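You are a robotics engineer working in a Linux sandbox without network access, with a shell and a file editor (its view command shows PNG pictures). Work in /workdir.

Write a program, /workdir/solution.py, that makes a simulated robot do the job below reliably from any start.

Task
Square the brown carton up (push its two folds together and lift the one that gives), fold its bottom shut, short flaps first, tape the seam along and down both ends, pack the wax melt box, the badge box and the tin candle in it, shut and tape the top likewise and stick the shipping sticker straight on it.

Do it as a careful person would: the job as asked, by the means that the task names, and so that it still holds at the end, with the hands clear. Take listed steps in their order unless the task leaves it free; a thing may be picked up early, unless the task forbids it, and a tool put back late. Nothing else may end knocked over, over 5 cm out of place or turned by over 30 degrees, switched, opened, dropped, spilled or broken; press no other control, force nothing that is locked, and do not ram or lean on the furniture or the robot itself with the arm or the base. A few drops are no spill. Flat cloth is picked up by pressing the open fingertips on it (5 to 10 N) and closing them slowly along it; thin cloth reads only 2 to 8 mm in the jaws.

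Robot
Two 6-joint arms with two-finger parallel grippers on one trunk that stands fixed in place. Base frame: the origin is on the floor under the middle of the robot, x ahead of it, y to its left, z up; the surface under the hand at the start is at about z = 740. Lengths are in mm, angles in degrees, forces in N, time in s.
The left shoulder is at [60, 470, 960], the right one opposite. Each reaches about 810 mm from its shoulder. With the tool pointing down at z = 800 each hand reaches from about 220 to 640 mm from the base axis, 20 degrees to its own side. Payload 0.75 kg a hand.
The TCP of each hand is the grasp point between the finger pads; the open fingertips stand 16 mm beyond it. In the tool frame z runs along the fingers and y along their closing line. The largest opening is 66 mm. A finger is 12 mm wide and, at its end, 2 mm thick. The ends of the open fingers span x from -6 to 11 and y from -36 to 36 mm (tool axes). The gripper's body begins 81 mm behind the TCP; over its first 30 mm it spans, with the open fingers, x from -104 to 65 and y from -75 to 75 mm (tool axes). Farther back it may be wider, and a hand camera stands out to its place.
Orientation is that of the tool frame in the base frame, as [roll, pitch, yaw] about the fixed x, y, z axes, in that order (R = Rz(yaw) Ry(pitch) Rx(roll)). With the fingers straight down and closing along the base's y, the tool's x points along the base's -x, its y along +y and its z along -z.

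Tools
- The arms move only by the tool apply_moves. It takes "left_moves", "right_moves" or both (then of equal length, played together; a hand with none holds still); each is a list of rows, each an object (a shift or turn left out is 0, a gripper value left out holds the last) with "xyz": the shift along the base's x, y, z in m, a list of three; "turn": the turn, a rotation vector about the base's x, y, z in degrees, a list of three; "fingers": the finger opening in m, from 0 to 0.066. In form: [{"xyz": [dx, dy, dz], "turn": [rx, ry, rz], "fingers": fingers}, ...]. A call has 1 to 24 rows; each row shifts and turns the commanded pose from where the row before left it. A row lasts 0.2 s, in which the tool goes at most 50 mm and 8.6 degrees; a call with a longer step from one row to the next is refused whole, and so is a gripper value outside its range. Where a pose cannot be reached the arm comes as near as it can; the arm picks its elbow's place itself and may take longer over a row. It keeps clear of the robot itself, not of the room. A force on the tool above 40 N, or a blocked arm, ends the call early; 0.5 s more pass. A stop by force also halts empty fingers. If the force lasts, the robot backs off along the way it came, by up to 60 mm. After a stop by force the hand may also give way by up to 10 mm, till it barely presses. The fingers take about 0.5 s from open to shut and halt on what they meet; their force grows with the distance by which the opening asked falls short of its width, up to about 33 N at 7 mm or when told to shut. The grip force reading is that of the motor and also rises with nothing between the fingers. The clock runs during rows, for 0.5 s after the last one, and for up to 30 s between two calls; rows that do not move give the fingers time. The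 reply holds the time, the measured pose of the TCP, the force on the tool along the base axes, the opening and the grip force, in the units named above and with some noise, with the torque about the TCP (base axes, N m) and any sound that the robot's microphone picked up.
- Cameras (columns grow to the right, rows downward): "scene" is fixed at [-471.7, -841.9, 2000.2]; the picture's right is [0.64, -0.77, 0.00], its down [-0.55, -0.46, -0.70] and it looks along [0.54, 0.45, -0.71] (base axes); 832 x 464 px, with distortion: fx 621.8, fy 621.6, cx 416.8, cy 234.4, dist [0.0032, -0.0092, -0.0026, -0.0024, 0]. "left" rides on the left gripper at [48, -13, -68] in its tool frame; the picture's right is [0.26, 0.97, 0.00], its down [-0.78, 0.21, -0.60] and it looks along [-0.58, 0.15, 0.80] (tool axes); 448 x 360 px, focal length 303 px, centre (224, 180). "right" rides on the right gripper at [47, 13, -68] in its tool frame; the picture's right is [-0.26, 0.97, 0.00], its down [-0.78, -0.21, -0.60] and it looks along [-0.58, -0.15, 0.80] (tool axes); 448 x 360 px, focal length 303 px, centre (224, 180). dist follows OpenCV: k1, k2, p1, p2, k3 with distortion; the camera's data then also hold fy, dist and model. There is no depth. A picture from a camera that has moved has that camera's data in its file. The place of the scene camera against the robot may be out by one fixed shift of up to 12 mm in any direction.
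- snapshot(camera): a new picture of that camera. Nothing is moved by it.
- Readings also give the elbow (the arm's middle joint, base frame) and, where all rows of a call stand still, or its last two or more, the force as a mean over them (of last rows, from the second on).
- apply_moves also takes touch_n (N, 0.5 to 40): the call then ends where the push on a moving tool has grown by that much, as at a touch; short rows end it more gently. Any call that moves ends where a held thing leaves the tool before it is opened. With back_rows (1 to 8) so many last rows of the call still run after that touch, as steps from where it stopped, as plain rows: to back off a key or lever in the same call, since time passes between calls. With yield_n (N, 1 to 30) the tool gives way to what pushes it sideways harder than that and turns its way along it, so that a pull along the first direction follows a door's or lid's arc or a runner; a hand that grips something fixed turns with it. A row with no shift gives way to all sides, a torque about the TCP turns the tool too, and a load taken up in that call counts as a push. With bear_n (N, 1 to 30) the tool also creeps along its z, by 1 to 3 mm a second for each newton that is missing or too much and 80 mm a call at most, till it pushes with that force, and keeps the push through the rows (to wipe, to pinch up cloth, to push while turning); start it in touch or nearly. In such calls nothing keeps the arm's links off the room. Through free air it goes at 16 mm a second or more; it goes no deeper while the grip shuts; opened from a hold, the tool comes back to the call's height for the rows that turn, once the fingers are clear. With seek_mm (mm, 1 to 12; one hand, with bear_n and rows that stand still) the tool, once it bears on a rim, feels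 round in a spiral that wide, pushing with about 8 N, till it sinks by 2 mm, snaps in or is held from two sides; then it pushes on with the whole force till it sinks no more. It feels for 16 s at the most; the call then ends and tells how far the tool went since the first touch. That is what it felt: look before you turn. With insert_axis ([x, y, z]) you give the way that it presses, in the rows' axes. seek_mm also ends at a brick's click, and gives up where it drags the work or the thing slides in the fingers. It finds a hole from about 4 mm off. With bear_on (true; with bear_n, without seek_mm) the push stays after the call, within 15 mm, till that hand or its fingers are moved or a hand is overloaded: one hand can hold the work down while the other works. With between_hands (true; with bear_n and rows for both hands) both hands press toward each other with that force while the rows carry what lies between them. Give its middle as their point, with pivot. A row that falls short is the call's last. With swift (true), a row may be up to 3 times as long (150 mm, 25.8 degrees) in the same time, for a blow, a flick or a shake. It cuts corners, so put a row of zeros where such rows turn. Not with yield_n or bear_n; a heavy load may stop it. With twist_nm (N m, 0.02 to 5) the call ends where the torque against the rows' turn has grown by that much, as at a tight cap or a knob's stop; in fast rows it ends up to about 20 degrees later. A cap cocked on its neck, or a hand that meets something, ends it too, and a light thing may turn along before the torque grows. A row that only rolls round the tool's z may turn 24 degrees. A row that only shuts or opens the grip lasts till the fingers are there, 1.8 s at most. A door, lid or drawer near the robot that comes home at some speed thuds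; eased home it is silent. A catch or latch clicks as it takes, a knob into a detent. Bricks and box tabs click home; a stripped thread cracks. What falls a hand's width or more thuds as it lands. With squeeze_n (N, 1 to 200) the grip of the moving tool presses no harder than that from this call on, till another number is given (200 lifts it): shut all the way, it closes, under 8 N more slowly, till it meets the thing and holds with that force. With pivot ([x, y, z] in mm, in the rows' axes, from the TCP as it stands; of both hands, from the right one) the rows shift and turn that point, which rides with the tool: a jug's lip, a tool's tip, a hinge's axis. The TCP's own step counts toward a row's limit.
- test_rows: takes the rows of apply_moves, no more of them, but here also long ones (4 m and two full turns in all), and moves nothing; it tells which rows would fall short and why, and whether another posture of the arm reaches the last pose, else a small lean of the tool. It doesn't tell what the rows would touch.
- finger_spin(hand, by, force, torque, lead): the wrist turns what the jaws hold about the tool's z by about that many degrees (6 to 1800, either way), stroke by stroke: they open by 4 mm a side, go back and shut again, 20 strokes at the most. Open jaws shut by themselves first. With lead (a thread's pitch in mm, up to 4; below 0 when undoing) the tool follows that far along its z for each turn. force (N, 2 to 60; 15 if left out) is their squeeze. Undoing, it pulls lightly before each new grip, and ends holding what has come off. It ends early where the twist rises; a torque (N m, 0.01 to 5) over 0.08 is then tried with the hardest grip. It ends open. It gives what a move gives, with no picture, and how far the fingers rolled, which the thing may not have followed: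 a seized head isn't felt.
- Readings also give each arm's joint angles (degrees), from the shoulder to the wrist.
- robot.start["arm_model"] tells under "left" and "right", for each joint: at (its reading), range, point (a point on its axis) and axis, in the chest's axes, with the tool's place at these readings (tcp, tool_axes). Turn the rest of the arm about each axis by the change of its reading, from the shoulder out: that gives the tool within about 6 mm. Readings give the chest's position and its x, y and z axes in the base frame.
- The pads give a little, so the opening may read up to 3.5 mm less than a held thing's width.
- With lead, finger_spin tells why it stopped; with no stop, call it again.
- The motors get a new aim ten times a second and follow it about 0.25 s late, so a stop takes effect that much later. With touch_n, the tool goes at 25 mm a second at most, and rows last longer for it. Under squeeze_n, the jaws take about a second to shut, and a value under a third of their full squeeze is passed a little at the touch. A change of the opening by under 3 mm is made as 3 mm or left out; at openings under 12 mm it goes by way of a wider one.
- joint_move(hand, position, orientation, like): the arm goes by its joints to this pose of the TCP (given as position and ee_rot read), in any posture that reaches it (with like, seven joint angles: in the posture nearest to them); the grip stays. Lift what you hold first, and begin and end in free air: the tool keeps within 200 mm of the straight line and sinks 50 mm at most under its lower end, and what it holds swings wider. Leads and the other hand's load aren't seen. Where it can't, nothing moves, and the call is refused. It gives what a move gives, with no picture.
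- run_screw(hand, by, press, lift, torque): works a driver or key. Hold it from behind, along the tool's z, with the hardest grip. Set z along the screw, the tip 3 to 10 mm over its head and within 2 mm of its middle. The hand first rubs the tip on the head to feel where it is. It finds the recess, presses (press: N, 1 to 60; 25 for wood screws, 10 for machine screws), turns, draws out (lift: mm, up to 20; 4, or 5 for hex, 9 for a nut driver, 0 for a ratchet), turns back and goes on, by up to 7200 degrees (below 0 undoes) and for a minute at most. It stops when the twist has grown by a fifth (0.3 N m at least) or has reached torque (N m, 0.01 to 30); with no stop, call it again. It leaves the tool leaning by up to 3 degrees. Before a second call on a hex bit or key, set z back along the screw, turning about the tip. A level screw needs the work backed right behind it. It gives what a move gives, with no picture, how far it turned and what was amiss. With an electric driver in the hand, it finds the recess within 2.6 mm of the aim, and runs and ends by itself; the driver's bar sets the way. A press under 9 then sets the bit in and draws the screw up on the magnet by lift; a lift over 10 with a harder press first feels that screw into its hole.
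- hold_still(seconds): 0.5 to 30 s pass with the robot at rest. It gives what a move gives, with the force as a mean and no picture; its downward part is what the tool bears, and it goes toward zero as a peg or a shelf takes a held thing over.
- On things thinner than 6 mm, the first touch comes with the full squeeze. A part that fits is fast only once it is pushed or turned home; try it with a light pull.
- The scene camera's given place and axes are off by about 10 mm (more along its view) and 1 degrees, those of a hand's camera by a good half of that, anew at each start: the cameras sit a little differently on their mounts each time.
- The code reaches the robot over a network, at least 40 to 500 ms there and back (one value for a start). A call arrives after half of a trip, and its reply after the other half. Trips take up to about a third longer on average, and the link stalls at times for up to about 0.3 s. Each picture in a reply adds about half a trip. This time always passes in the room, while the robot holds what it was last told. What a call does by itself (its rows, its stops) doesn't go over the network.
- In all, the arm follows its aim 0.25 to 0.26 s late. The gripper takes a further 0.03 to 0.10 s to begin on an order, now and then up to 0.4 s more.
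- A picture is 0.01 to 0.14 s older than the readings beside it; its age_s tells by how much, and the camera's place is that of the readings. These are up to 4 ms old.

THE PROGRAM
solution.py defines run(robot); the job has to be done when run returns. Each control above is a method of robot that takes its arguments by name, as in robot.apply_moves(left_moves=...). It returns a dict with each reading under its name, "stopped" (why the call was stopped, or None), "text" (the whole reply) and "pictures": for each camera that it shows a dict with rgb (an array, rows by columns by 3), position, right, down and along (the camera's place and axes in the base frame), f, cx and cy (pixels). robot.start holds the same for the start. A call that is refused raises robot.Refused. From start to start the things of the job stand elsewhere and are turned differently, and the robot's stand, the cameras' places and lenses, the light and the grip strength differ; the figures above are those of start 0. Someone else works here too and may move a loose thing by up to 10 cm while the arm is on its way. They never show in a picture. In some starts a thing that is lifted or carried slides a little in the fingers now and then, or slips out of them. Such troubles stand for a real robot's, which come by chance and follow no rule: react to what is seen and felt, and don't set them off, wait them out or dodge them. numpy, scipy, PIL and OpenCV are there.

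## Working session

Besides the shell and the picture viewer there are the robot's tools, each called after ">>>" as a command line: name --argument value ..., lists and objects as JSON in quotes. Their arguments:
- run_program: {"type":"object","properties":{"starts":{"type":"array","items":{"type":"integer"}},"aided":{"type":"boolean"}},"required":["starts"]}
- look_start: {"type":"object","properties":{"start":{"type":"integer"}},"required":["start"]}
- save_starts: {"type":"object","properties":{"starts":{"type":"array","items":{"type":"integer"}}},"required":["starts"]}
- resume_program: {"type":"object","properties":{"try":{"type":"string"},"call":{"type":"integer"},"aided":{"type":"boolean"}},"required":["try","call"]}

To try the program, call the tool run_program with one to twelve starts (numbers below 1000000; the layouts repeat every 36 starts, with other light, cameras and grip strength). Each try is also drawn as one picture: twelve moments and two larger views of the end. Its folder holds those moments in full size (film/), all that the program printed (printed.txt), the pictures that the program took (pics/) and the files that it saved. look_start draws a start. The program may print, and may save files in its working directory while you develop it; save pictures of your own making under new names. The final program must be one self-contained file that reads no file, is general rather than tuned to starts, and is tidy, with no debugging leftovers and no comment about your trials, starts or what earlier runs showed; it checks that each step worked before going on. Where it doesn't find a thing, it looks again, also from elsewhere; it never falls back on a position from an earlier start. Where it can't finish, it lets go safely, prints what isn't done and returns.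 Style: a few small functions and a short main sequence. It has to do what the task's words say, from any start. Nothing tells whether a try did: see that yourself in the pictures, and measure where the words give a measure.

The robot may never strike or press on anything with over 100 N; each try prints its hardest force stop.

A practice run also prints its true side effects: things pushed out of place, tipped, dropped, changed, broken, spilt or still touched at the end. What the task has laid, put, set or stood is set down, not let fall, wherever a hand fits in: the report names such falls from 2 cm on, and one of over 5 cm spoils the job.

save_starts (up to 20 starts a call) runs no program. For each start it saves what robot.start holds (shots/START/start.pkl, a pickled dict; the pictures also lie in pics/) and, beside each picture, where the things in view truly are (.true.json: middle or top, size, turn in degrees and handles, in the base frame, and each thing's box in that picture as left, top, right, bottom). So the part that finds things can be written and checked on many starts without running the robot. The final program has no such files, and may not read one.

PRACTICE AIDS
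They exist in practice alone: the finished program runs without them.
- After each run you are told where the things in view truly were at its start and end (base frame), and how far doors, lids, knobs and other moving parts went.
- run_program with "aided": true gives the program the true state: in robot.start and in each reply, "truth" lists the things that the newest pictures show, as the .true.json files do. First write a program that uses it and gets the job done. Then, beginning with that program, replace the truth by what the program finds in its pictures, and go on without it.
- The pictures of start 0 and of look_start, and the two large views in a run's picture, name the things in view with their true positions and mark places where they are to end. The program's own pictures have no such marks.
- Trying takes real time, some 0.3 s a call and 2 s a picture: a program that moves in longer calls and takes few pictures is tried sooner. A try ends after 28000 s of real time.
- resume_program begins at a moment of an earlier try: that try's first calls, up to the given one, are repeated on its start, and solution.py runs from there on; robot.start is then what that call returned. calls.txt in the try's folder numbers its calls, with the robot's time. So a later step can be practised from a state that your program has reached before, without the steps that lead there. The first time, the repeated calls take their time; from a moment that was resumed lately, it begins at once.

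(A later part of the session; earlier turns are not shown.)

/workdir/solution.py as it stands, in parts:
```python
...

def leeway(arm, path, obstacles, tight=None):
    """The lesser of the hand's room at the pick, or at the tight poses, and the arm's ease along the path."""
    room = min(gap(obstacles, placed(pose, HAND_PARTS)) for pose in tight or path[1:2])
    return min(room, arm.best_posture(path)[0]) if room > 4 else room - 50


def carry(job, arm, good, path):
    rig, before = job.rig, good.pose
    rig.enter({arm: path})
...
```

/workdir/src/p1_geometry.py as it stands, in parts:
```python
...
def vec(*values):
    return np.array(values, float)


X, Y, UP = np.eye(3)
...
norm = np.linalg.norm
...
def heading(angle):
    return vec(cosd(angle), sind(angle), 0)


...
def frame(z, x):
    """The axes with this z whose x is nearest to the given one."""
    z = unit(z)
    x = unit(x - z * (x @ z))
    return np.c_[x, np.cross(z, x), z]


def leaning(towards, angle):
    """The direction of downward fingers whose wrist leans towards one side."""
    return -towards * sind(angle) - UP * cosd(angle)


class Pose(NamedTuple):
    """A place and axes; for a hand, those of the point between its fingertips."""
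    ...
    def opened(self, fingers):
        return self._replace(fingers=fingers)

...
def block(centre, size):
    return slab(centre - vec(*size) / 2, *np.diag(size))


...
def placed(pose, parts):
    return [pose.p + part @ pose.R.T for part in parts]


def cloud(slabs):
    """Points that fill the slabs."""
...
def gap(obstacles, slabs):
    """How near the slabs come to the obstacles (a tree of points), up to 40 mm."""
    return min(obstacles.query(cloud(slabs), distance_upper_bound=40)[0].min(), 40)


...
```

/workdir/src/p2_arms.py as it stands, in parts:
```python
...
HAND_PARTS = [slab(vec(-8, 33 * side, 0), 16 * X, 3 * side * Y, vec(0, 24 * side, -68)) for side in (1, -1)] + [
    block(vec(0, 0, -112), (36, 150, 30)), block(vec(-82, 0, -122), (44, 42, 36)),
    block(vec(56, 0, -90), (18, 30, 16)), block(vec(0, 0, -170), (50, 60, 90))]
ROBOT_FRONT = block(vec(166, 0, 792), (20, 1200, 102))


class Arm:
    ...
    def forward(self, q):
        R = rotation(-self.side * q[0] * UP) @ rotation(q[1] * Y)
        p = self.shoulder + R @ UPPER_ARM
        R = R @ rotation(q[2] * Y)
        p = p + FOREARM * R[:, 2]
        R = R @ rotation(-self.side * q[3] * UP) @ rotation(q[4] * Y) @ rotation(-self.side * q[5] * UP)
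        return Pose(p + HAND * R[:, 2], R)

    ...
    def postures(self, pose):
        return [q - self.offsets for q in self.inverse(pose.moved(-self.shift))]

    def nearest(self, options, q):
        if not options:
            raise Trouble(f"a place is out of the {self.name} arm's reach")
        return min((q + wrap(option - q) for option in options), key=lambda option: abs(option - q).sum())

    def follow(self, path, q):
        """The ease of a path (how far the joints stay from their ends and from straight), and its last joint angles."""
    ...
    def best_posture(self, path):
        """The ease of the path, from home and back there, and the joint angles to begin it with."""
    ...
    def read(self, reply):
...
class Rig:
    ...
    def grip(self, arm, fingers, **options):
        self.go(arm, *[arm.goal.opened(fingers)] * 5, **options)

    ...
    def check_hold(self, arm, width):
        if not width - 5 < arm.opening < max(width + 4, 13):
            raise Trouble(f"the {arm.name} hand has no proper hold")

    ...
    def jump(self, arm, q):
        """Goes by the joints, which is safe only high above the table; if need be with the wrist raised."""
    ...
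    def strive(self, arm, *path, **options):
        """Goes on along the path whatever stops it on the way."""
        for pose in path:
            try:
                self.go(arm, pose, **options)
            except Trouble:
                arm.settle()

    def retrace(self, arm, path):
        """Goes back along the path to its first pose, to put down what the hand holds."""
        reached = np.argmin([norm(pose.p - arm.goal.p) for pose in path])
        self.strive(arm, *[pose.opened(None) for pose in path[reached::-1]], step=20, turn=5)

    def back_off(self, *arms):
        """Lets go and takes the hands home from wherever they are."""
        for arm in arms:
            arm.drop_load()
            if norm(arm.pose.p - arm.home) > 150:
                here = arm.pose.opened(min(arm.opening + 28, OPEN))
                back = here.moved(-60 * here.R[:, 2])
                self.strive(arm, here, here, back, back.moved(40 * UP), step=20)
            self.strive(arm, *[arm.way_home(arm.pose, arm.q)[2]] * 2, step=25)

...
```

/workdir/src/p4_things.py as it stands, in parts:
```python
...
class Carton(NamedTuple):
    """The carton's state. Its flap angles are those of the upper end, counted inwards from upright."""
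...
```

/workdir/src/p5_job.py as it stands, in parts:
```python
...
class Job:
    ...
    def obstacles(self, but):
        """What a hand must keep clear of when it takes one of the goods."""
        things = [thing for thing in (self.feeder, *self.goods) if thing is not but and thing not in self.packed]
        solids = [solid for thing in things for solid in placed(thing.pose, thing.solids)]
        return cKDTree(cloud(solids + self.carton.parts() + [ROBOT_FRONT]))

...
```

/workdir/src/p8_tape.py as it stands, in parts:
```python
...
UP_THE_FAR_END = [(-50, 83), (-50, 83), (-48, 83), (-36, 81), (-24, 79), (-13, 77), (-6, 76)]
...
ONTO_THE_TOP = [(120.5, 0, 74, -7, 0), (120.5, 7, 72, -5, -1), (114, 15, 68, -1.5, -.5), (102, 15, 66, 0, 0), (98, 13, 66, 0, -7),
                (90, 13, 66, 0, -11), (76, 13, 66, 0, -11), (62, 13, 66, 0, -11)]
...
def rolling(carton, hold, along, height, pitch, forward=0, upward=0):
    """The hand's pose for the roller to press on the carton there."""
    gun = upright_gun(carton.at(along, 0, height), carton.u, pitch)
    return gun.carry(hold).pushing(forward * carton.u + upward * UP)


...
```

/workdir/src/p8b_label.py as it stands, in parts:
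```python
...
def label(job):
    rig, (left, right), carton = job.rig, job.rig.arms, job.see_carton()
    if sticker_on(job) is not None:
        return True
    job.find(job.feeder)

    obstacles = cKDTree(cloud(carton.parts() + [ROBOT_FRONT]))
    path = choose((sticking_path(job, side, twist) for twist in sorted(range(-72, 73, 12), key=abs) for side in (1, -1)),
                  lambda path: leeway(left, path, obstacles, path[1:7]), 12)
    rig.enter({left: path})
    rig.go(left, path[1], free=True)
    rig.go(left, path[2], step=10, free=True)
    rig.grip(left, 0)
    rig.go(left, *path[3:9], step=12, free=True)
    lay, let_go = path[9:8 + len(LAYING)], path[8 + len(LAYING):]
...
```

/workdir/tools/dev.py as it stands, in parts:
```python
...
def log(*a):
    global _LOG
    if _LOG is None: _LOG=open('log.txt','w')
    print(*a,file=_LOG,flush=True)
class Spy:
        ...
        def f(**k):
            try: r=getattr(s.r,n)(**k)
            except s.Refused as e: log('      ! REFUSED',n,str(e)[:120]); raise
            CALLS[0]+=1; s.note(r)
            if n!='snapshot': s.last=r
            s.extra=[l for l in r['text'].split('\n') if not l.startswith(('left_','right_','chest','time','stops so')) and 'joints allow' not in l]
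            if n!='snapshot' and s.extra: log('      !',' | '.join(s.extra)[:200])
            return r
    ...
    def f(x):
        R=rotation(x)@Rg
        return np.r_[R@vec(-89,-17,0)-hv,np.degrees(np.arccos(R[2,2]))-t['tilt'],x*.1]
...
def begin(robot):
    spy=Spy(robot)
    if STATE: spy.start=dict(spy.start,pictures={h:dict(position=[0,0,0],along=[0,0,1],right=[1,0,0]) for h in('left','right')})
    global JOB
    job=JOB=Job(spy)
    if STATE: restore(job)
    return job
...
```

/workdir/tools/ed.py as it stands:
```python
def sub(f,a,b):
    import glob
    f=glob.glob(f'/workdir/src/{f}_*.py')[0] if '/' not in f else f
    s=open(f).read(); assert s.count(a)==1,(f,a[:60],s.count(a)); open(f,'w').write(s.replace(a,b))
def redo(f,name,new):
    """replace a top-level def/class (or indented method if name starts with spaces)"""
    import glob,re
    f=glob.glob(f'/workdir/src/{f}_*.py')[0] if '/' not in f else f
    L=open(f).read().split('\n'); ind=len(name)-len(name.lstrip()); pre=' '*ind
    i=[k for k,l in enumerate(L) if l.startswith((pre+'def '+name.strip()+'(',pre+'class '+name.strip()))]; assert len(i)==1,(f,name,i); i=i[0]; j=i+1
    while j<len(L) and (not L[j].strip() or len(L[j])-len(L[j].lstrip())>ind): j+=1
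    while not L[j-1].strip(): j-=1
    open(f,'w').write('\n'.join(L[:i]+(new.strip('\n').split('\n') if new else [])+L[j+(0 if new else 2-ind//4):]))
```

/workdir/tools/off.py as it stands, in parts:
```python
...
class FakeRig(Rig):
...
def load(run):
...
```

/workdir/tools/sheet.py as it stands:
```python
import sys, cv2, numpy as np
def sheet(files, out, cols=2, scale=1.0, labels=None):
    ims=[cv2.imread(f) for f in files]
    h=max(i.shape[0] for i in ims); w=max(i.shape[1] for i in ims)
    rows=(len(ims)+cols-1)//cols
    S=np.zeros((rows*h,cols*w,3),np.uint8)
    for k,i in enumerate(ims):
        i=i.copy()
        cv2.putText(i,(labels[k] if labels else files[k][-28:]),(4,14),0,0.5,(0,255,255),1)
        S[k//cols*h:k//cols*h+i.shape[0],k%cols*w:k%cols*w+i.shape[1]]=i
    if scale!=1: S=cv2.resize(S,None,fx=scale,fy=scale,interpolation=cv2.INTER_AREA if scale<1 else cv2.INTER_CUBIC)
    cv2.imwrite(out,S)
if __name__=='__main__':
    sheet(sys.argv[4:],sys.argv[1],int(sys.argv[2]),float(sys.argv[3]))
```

```bash
cd /workdir; sed -n '/^==== slant 0/,$p' runs/083_start33/log.txt | grep -E "====|##  0:|push 18|after" | cut -c1-330; grep -E "====|##  0:|push 18|after" runs/083_start24/log.txt | cut -c1-330; cat > /tmp/x.py <<'EOF'
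exec(open('/workdir/tools/off.py').read())
rig=FakeRig(); arm=rig.right
def low(P):
    H=[cloud(placed(p,HAND_PARTS)) for p in P]; return min(np.maximum(h[:,0]-178,h[:,2]-845).min() for h in H)
for slant in (20,27):
  hold=Pose(vec(-38,-17,-20),frame(leaning(-X,slant),X))
  for place in ((372,-110,-3),(367,-170,-3),(372,-110,7),(367,-170,7),(385,-110,-15),(380,-170,-15)):
   for stance,near in (('inverted',15),('upright',26)):
    for top in ([66,60,54,48,42,38],[66,45,35,30,26,26]):
        c=Carton(*place,stance=stance)
        S=[(120.5,h,p) for h,p in UP_THE_FAR_END]+[s[:3] for s in ONTO_THE_TOP[:-1]]+[(u,13,p) for u,p in zip((62,40,10,-20,-50,-80),top)]+[(-120.5,h,near) for h in (13,-12,-30,-50)]+[(-120.5,-51,p) for p in (35,45,55)]
        P=[rolling(c,hold,*s) for s in S]
        q=[q for q in arm.postures(P[0]) if q[4]<0][0]; e=arm.follow(P,q)[0]; Q=[]
        for p in P: q=arm.nearest(arm.postures(p),q); Q.append(q)
        Q=np.array(Q); r=[norm((p.p-216*p.R[:,2]-arm.shoulder)[:2]) for p in P]; k=Q[:,4].argmax()
        if top[1]==60: print(slant,place,stance[:3],'e',round(e),'j4',np.int32([Q[:,3].min(),Q[:,3].max()]),'j5',int(Q[k,4]),S[k],'r',round(min(r)),round(max(r)),'plat',round(low(P)),end=' | ')
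        else: print('e',round(e),'j5',int(Q[k,4]),S[k])
EOF
python3 /tmp/x.py
```

```text
==== slant 0
  ##  push 18 roller err (gun axes) -7.0 0.7 -3.9 turn 0.5 2.0 0.5
  ##  0: M-0.27 h13 op21.9 | 3: M-0.25 h13 op21.9 | 6: M-0.12 h8 op21.9 | 9: M0.08 h8 op21.9 | 12: M0.21 h8 op21.9 | 15: M0.37 h8 op21.9 | 18: M0.51 h6 op21.9 | 21: M0.63 h6 op21.9 | 24: M0.66 h5 op21.9
  ##  after roller err (gun axes) -7.4 -0.6 -4.3 turn -0.3 2.2 0.2
==== slant 23
      ! stopped in row 1 (right hand): the force on the tool passed its limit at 40 N (the readings are from after the stop); the commanded pose is now the measured one
  ## TROUBLE a move was stopped: stopped in row 1 (right hand): the force on the tool passed its limit at 40 N (the readings are from after the stop); the commanded pose is now the measured one
==== page
==== end 237.1
==== slant 15
  ##  push 18 roller err (gun axes) -1.3 14.3 -12.5 turn 0.7 3.6 4.0
  ##  0: M0.17 h17 op21.6 | 3: M0.36 h16 op21.6 | 6: M0.39 h16 op21.6 | 9: M0.59 h14 op21.8 | 12: M0.69 h12 op21.8 | 15: M0.74 h10 op22.1 | 18: M0.72 h8 op22.4 | 21: M0.74 h5 op22.7 | 24: M0.83 h3 op23.0
  ##  after roller err (gun axes) -1.6 -0.5 -14.0 turn -0.1 4.4 -0.3
==== slant 0
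  ##  push 18 roller err (gun axes) -4.3 11.2 -12.8 turn 0.2 4.4 3.3
  ##  0: M-0.03 h16 op21.8 | 3: M0.23 h15 op21.8 | 6: M0.25 h15 op21.8 | 9: M0.51 h13 op21.8 | 12: M0.59 h12 op22.1 | 15: M0.58 h11 op22.1 | 18: M0.65 h8 op22.4 | 21: M0.71 h4 op22.7 | 24: M0.76 h1 op23.0
  ##  after roller err (gun axes) -5.3 -0.6 -14.5 turn -0.1 5.1 -0.3
==== slant 23
  ##  push 18 roller err (gun axes) 0.7 15.7 -14.2 turn 0.6 3.5 4.2
  ##  0: M0.36 h17 op21.6 | 3: M0.43 h16 op21.6 | 6: M0.55 h15 op21.8 | 9: M0.57 h14 op21.8 | 12: M0.70 h12 op22.1 | 15: M0.69 h11 op22.1 | 18: M0.69 h8 op22.4 | 21: M0.89 h6 op22.7 | 24: M0.93 h4 op23.0
  ##  after roller err (gun axes) -1.1 0.2 -17.7 turn -0.2 4.7 -0.2
==== page
      ! stopped in row 17 (right hand): the force on the tool passed its limit at 44 N (the readings are from after the stop); the commanded pose is now the measured one
  ## TROUBLE a move was stopped: stopped in row 17 (right hand): the force on the tool passed its limit at 44 N (the readings are from after the stop); the commanded pose is now the measured one
==== end 346.9
20 (372, -110, -3) inv e 7 j4 [-104   47] j5 -14 (-50, 13, 42) r 194 458 plat 34 | e 10 j5 -18 (-120.5, -51, 55)
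20 (372, -110, -3) upr e 23 j4 [-96  36] j5 -31 (-20, 13, 48) r 194 458 plat -1 | e 24 j5 -37 (40, 13, 45)
20 (367, -170, -3) inv e 3 j4 [-104   55] j5 -11 (-80, 13, 38) r 134 435 plat 34 | e 8 j5 -15 (-120.5, -51, 55)
20 (367, -170, -3) upr e 12 j4 [-97  42] j5 -32 (-50, 13, 42) r 134 435 plat -1 | e 12 j5 -38 (-120.5, -51, 55)
20 (372, -110, 7) inv e 13 j4 [-107   27] j5 -22 (-80, 13, 38) r 136 496 plat 34 | e 13 j5 -27 (-120.5, -51, 45)
20 (372, -110, 7) upr e 13 j4 [-102   11] j5 -39 (-80, 13, 38) r 138 496 plat -1 | e 13 j5 -44 (-120.5, -51, 55)
20 (367, -170, 7) inv e 2 j4 [-262  -80] j5 77 (-120.5, -50, 15) r 79 471 plat 34 | e 2 j5 -22 (-80, 13, 26)
20 (367, -170, 7) upr e 1 j4 [-103   15] j5 -41 (-80, 13, 38) r 78 471 plat -1 | e 1 j5 -48 (-120.5, -51, 55)
20 (385, -110, -15) inv e 2 j4 [-102   59] j5 -9 (-20, 13, 48) r 249 424 plat 34 | e 6 j5 -14 (40, 13, 45)
20 (385, -110, -15) upr e 15 j4 [-88  52] j5 -23 (10, 13, 54) r 249 424 plat -1 | e 19 j5 -28 (40, 13, 45)
20 (380, -170, -15) inv e 1 j4 [-101   62] j5 -9 (-20, 13, 48) r 190 402 plat 34 | e 9 j5 -19 (40, 13, 45)
20 (380, -170, -15) upr e 18 j4 [-91  54] j5 -26 (-20, 13, 48) r 190 402 plat -1 | e 24 j5 -32 (40, 13, 45)
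27 (372, -110, -3) inv e -1 j4 [-147  -91] j5 68 (-120.5, -50, 15) r 203 460 plat 37 | e 1 j5 -8 (-120.5, -51, 55)
27 (372, -110, -3) upr e 11 j4 [-106   52] j5 -18 (-20, 13, 48) r 203 460 plat 4 | e 17 j5 -25 (40, 13, 45)
27 (367, -170, -3) inv e -7 j4 [-158  -56] j5 73 (-120.5, -50, 15) r 143 435 plat 37 | e -5 j5 -3 (-120.5, -51, 55)
27 (367, -170, -3) upr e 13 j4 [-106   58] j5 -20 (-50, 13, 42) r 143 435 plat 4 | e 15 j5 -25 (-120.5, -51, 55)
27 (372, -110, 7) inv e 0 j4 [-116   48] j5 -8 (-80, 13, 38) r 149 496 plat 37 | e 7 j5 -14 (-120.5, -51, 45)
27 (372, -110, 7) upr e 15 j4 [-110   32] j5 -27 (-80, 13, 38) r 147 496 plat 4 | e 15 j5 -30 (-120.5, -51, 55)
27 (367, -170, 7) inv e 1 j4 [-141  -56] j5 74 (-120.5, -50, 15) r 89 469 plat 37 | e 0 j5 26 (-120.5, -51, 55)
27 (367, -170, 7) upr e 4 j4 [-110   44] j5 -24 (-80, 13, 38) r 89 469 plat 4 | e 4 j5 -33 (-120.5, -51, 55)
27 (385, -110, -15) inv e -3 j4 [-142  -92] j5 67 (-120.5, -50, 15) r 260 428 plat 37 | e -4 j5 67 (-120.5, -50, 15)
27 (385, -110, -15) upr e 4 j4 [-102   65] j5 -11 (10, 13, 54) r 260 428 plat 4 | e 7 j5 -19 (40, 13, 45)
27 (380, -170, -15) inv e -3 j4 [-118  -74] j5 72 (-120.5, -50, 15) r 200 404 plat 37 | e -1 j5 72 (-120.5, -50, 15)
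27 (380, -170, -15) upr e 7 j4 [-102   67] j5 -14 (10, 13, 54) r 200 404 plat 4 | e 13 j5 -20 (40, 13, 45)
```

```bash
cd /workdir; grep -E "turn_gun_over|take_hold|held thing" runs/085_start3/log.txt | sed -n '/turn_gun/,+7p' | head -9 | cut -c1-130; W=230 tools/st 085_start24 clear_the_bench '.' | grep -B2 -A3 "! .*out of reach" | cut -c1-220; W=150 tools/st 085_start24 erect '##' | cut -c1-150; grep "find tape gun" runs/085_start24/log.txt | tail -1; ls runs/085_start24/film | tr '\n' ' '; python3 tools/show.py 085_start24 3 420 400-404
```

```text
[328] turn_gun_over r 413.2 -625.4 787.8 e 2.0 -1.4 2.8 F 1 0 1 P 0 0 0  op 65.9 q -24 23 112 1 46 55
[329] turn_gun_over r 410.5 -624.8 744.3 e -0.6 -0.8 -0.7 F 1 0 1 P 0 0 0  op 65.9 q -24 29 113 1 39 55
[330] take_hold r 409.7 -624.2 742.9 e -1.5 -0.1 -2.1 F 1 0 3 P 0 0 0  op 21.8 q -24 29 113 1 39 55
      ! stopped in row 16 (right hand): the held thing left the tool; the commanded pose is now the measured one
  ## TROUBLE a move was stopped: stopped in row 16 (right hand): the held thing left the tool; the commanded pose is now the measu
[331] turn_gun_over r 399.5 -621.1 1024.8 e -0.0 -0.0 -0.0 F 0 -1 -2 P 0 0 0  op 16.3 q -25 2 91 1 87 45
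[349] take_hold r 522.4 -732.2 746.9 e -0.1 1.1 -2.1 F -4 1 2 P 0 0 0  op 21.8 q -25 47 76 -14 54 -100
[363] take_hold r 374.4 -669.5 749.1 e 0.8 -0.3 0.1 F 2 -1 6 P 0 0 0  op 21.8 q -29 32 106 -8 54 -28
## [83] carry tin candle 232.3 48.9 21.5 7.2 | true ([234.0, 43.0, 758.0], 156.0, 0)
[84] carry l 233.8 44.5 804.3 e 1.5 -4.4 2.3 F 0 -1 1 P 0 0 0  op 66.1 q 68 32 92 -1 55 -76
! left hand out of reach, approached as far as the arm can: row 3 (row 3: the arm would meet the robot's body; short by 14.0 mm and 0.0 degrees)
## TROUBLE a move was stopped: out of reach
[85] carry l 232.2 49.6 778.2 e -0.0 -0.0 -0.0 F 0 -1 2 P 0 0 0  op 66.1 q 68 34 94 -1 51 -76
[86] strive l 232.1 50.0 777.9 e -0.1 0.3 -0.3 F 0 0 1 P 0 0 0  op 66.1 q 68 34 94 -1 51 -76
--
[93] strive r 402.8 -557.2 1014.4 e 0.1 -0.0 0.1 F -2 0 0 P 0 0 0  op 65.8 q -6 14 80 -15 108 -4
[94] strive r 425.8 -545.7 1067.8 e -1.2 1.1 -0.3 F -3 1 -2 P 0 0 0  op 65.8 q -4 19 63 -15 120 -6
! right hand out of reach, approached as far as the arm can: row 2 (row 2: joint 5 at its end (1 is at the shoulder); short by 15.0 mm and 0.0 degrees)
## TROUBLE a move was stopped: out of reach
[95] strive r 426.3 -546.3 1092.6 e -0.0 -0.0 -0.0 F -3 1 -2 P 0 0 0  op 65.8 q -4 20 56 -16 126 -8
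[96] strive r 360.2 -400.3 1027.4 e 0.2 -0.3 -2.6 F 4 2 1 P 0 0 0  op 65.8 q 16 8 86 -5 111 18
## [139] check_carton lying 456.0 -346.2 -83.3 0.5 flaps 0 0 0 0 q 0.91 | true 455.3 -343.6 746.2 az -83.0 uz -0.00 vz 0.00 th 2 ft=0 fb=0 rt=0 rb=0 b
## [155] see_carton lying 383.0 -286.3 -89.1 0.8 flaps 0 0 0 0 q 0.90 | true 382.7 -284.0 746.3 az -88.8 uz -0.00 vz 0.00 th 2 ft=0 fb=0 rt=0 rb=0 bt=
## [161] check_carton lying 381.7 -278.1 -88.3 0.7 flaps 0 0 0 0 q 0.58 | true 382.7 -284.0 746.2 az -88.7 uz -0.00 vz -0.00 th 2 ft=0 fb=0 rt=0 rb=0 
## [212] see_carton lying 379.9 -204.8 -89.0 88.9 flaps 0 0 0 0 q 0.58 | true 378.7 -207.0 818.3 az -89.1 uz 0.00 vz -0.00 th 93 ft=0 fb=0 rt=0 rb=0 b
## [212] see_carton lying 380.1 -190.7 -89.3 79.5 flaps 0 0 0 0 q 0.41 | true 378.7 -207.0 818.3 az -89.1 uz 0.00 vz -0.00 th 93 ft=0 fb=0 rt=0 rb=0 b
## [217] see_carton lying 378.8 -207.2 -88.3 89.6 flaps 0 0 0 0 q 0.71 | true 378.7 -207.0 818.3 az -89.1 uz 0.00 vz -0.00 th 93 ft=0 fb=0 rt=0 rb=0 b
  ## [483] find tape gun 676.4 -372.3 86.8 4.1 4.1 | true ([673.0, -369.0, 793.0], 93.0, 56)
00_0s.png 01_98s.png 02_266s.png 03_436s.png 04_569s.png 05_810s.png 06_863s.png 07_970s.png 08_1037s.png 09_1072s.png 10_1127s.png 11_1143s.png 
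```

View /workdir/view/a.png

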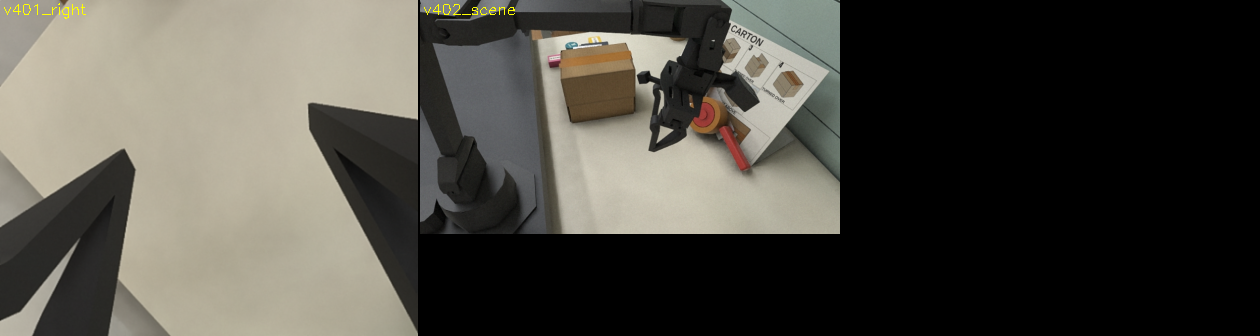

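```bash
cd /workdir
cat > /tmp/e.py <<'EOF'
exec(open('/workdir/tools/ed.py').read())
# --- platform clearance, exactly
sub('p2',"ROBOT_FRONT = block(vec(166, 0, 792), (20, 1200, 102))\n","PLATFORM_FRONT, PLATFORM_TOP = 178, 845  # the robot keeps its hands out of this corner\n")
sub('p5',"return cKDTree(cloud(solids + self.carton.parts() + [ROBOT_FRONT]))","return cKDTree(cloud(solids + self.carton.parts()))")
sub('p8b',"cKDTree(cloud(carton.parts() + [ROBOT_FRONT]))","cKDTree(cloud(carton.parts()))")
redo('p6','leeway','''
def leeway(arm, path, obstacles, tight=None):
    """The lesser of the hand's room at the pick, or at the tight poses, and the arm's ease along the path."""
    parts = [part for pose in tight or path[1:2] for part in placed(pose, HAND_PARTS)]
    x, _, z = cloud(parts).T
    room = min(gap(obstacles, parts), np.maximum(x - PLATFORM_FRONT, z - PLATFORM_TOP).min())
    return min(room, arm.best_posture(path)[0]) if room > 4 else room - 50
''')
sub('p2',"            if norm(arm.pose.p - arm.home) > 150:\n","            if arm.pose.p[2] < 1000:\n")
redo('p2','    retrace','''
    def retrace(self, arm, path):
        """Goes back along the path to its first pose, to put down what the hand holds, as long as it holds it."""
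        reached = np.argmin([norm(pose.p - arm.goal.p) for pose in path])
        for pose in path[reached::-1]:
            if arm.opening > 15:
                self.strive(arm, pose.opened(None), step=20, turn=5)
''')
redo('p2','    take_hold','''
    def take_hold(self, arm, squeeze=200):
        self.grip(arm, 0, squeeze_n=squeeze)
        self.check_hold(arm, 15, 62)
''')
EOF
echo; grep -n "take_hold\|check_hold" src/*.py tools/mock*.py | cut -c1-140; cat > /tmp/y.py <<'EOF'
exec(open('/workdir/tools/off.py').read())
rig,V,T=load('085_start24'); a=rig.left
for q in ([68,34,94,-1,51,-76],):
    p=a.forward(vec(*q)); print(p.p,p.R)
    for h in placed(p,HAND_PARTS):
        c=cloud([h]); print(round(np.maximum(c[:,0]-178,c[:,2]-845).min()),end=' ')
print(a.shift,a.offsets)
EOF
python3 /tmp/y.py; sed -n '/^\[80\]/,/^\[105\]/p' runs/085_start24/log.txt | grep -E "carry|take_hold" | cut -c1-130
```

```text
src/p2_arms.py:213:    def take_hold(self, arm, width, squeeze=200):
src/p2_arms.py:215:        self.check_hold(arm, width)
src/p2_arms.py:217:    def check_hold(self, arm, width):
src/p6_goods.py:50:    rig.take_hold(arm, good.size[1], squeeze=12)
src/p6_goods.py:53:        rig.check_hold(arm, good.size[1])
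src/p7_carton.py:135:    rig.take_hold(arm, BOARD)
src/p7_carton.py:171:    rig.take_hold(arm, BOARD)
src/p8_tape.py:34:    rig.take_hold(arm, 20)
src/p8_tape.py:66:    rig.take_hold(arm, 20, squeeze=12)
src/p8_tape.py:68:    rig.take_hold(arm, 20)
tools/mock.py:35:    def take_hold(s,a,w,**k): a.opening=w
[234.2  46.7 774.5] [[ 0.8  0.6  0. ]
 [ 0.6 -0.8 -0. ]
 [ 0.   0.  -1. ]]
69 14 25 32 84 54 [ 4.6 -0.2  3.6] [-0.1 -0.4  0.7  1.1  0.5  2.9]
  ## [83] carry tin candle 232.3 48.9 21.5 7.2 | true ([234.0, 43.0, 758.0], 156.0, 0)
[84] carry l 233.8 44.5 804.3 e 1.5 -4.4 2.3 F 0 -1 1 P 0 0 0  op 66.1 q 68 32 92 -1 55 -76
[85] carry l 232.2 49.6 778.2 e -0.0 -0.0 -0.0 F 0 -1 2 P 0 0 0  op 66.1 q 68 34 94 -1 51 -76
  ## [104] carry tin candle 232.0 50.6 -11.8 6.2 | true ([234.0, 43.0, 758.0], 156.0, 0)
[105] carry l 234.9 46.7 804.9 e 2.9 -3.9 2.9 F 0 -1 1 P 0 0 0  op 66.1 q 68 31 93 -1 55 -107
```

```bash
cd /workdir; cat > tools/x10.py <<'EOF'
import re
def run(robot):
    job=begin(robot); rig=job.rig; arm=rig.left
    for op in (66,0):
      for yaw in range(-165,180,30):
        p=Pose(vec(330,200,1000),frame(-UP,heading(yaw))); q=[q for q in arm.postures(p) if q[4]>0][0]
        if abs(q[5])>170: continue
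        rig.jump(arm,q); rig.grip(arm,op); out=[]
        for z in (755,775,795,815):
            s=arm.sent.p; rows=[dict(xyz=[0,0,(z-s[2])/1000]),dict(xyz=[(150-s[0])/1000,0,0])]
            t=robot.test_rows(left_moves=rows)['text']; m=re.findall(r'short by ([\d.]+)',t)
            H=cloud(placed(Pose(vec(0,0,z),p.R),HAND_PARTS)); H=H[H[:,2]<845]
            out.append('%.0f(%.0f)'%(150+float(m[-1]) if m else -1,178-H[:,0].min()))
        log('  ##',op,yaw,*out)
    log(t)
EOF
tools/bd x=x10
```

```text
(no output)
```

>>> run_program --starts '[33]' --aided true

```text
start 33: the program ran to its end; ended at 71 s after 132 calls; force stops 0; side effects: none; picture: runs/086_start33/film.png
truly, at the start (base frame, mm): brown carton middle [469.0, -5.0, 742.0], turned -90.0 degrees; wax melt box middle [469.0, 180.0, 756.0], turned 0.0 degrees; brown carton inside top [424.0, -5.0, 818.0], turned -90.0 degrees; badge box middle [612.0, 133.0, 754.0], turned 179.0 degrees; tin candle middle [457.0, 272.0, 758.0], turned 40.0 degrees; shipping sticker middle [554.0, 290.0, 815.0], turned -90.0 degrees; brown carton front bottom flap middle [380.0, -5.0, 742.0], turned to 0.0 degrees (shut 90.0, open 0.0); brown carton back bottom flap middle [380.0, -155.0, 751.0], turned to 0.0 degrees (shut 90.0, open 0.0); brown carton left bottom flap middle [384.0, 25.0, 748.0], turned to 0.0 degrees (shut 90.0, open 0.0); label feeder middle [580.0, 290.0, 777.0], turned -90.0 degrees; brown carton right bottom flap middle [384.0, -185.0, 744.0], turned to -0.0 degrees (shut 90.0, open 0.0); brown carton left wall middle [469.0, 25.0, 748.0], turned to 2.0 degrees (shut 90.0, open 0.0); brown carton back wall middle [469.0, -155.0, 751.0], turned to 178.0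 degrees (shut 90.0, open 0.0); brown carton right wall middle [469.0, -185.0, 744.0], turned to 2.0 degrees (shut 90.0, open 0.0); brown carton left top flap middle [554.0, 25.0, 748.0], turned to 0.0 degrees (shut 90.0, open 0.0); brown carton front top flap middle [558.0, -5.0, 742.0], turned to 0.0 degrees (shut 90.0, open 0.0)
truly, at the end (base frame, mm): brown carton middle [469.0, -5.0, 742.0], turned -90.0 degrees; wax melt box middle [469.0, 180.0, 756.0], turned 0.0 degrees; brown carton inside top [424.0, -5.0, 818.0], turned -90.0 degrees; badge box middle [612.0, 133.0, 754.0], turned 179.0 degrees; tin candle middle [457.0, 272.0, 758.0], turned 40.0 degrees; shipping sticker middle [554.0, 290.0, 815.0], turned -90.0 degrees; brown carton left bottom flap middle [384.0, 25.0, 748.0], turned to 0.0 degrees (shut 90.0, open 0.0); brown carton front bottom flap middle [380.0, -5.0, 742.0], turned to 0.0 degrees (shut 90.0, open 0.0); brown carton back bottom flap middle [380.0, -155.0, 751.0], turned to 0.0 degrees (shut 90.0, open 0.0); brown carton left wall middle [469.0, 25.0, 748.0], turned to 2.0 degrees (shut 90.0, open 0.0); label feeder middle [580.0, 290.0, 777.0], turned -90.0 degrees; brown carton right bottom flap middle [384.0, -185.0, 744.0], turned to -0.0 degrees (shut 90.0, open 0.0); brown carton back wall middle [469.0, -155.0, 751.0], turned to 178.0 degrees (shut 90.0, open 0.0); brown carton left top flap middle [554.0, 25.0, 748.0], turned to 0.0 degrees (shut 90.0, open 0.0); brown carton right wall middle [469.0, -185.0, 744.0], turned to 2.0 degrees (shut 90.0, open 0.0); brown carton front top flap middle [558.0, -5.0, 742.0], turned to 0.0 degrees (shut 90.0, open 0.0)
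truly, parts that move: brown carton front bottom flap turns from 90 (shut) to 0 (open) degrees: 0 at the start, 0 to 0 on the way, 0 at the end; brown carton back bottom flap turns from 90 (shut) to 0 (open) degrees: 0 at the start, 0 to 0 on the way, 0 at the end; brown carton left bottom flap turns from 90 (shut) to 0 (open) degrees: 0 at the start, 0 to 0 on the way, 0 at the end; brown carton right bottom flap turns from 90 (shut) to 0 (open) degrees: -0 at the start, -0 to -0 on the way, -0 at the end; brown carton left wall turns from 90 (shut) to 0 (open) degrees: 2 at the start, 2 to 2 on the way, 2 at the end; brown carton back wall turns from 90 (shut) to 0 (open) degrees: 178 at the start, 178 to 178 on the way, 178 at the end; brown carton right wall turns from 90 (shut) to 0 (open) degrees: 2 at the start, 2 to 2 on the way, 2 at the end; brown carton left top flap turns from 90 (shut) to 0 (open) degrees: 0 at the start, 0 to 0 on the way, 0 at the end
```

```bash
cd /workdir; grep "##" runs/086_start33/log.txt; tail -3 runs/086_start33/log.txt | cut -c1-400
```

```text
  ## 66 -165 223(245) 221(201) 209(199) 201(197)
  ## 66 -135 242(235) 241(226) 229(220) 217(215)
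  ## 66 -105 245(238) 244(238) 235(230) 223(223)
  ## 66 -75 245(238) 244(238) 235(230) 223(223)
  ## 66 -15 223(201) 219(201) 209(199) 198(197)
  ## 66 15 223(201) 219(201) 210(199) 200(197)
  ## 66 45 241(226) 239(226) 229(220) 216(215)
  ## 66 75 245(238) 242(238) 235(230) 223(223)
  ## 66 105 245(238) 244(238) 235(230) 223(223)
  ## 66 135 243(235) 241(226) 229(220) 217(215)
  ## 66 165 223(245) 220(201) 209(199) 201(197)
  ## 0 -165 214(245) 211(201) 201(199) 194(197)
  ## 0 -135 218(235) 216(226) 204(220) 195(215)
  ## 0 -105 212(238) 210(238) 201(230) 191(223)
  ## 0 -75 212(238) 210(238) 201(230) 191(223)
  ## 0 -15 214(201) 210(201) 201(199) 191(197)
  ## 0 15 214(201) 210(201) 201(199) 191(197)
  ## 0 45 218(226) 214(226) 204(220) 192(215)
  ## 0 75 213(238) 210(238) 201(230) 191(223)
  ## 0 105 213(238) 212(238) 203(230) 193(223)
  ## 0 135 218(235) 216(226) 204(220) 195(215)
  ## 0 165 214(245) 211(201) 201(199) 194(197)
[44] <module> l 330.1 200.1 1003.9 e -0.1 0.1 0.1 F 0 0 0 P 0 0 0  op 0.0 q 45 4 92 0 83 30
  ## 0 165 214(245) 211(201) 201(199) 194(197)
left hand would fall short: row 2 (row 2: the arm would meet the robot's body; short by 44.0 mm and 0.0 degrees; no clear posture reaches the last pose from here)
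```

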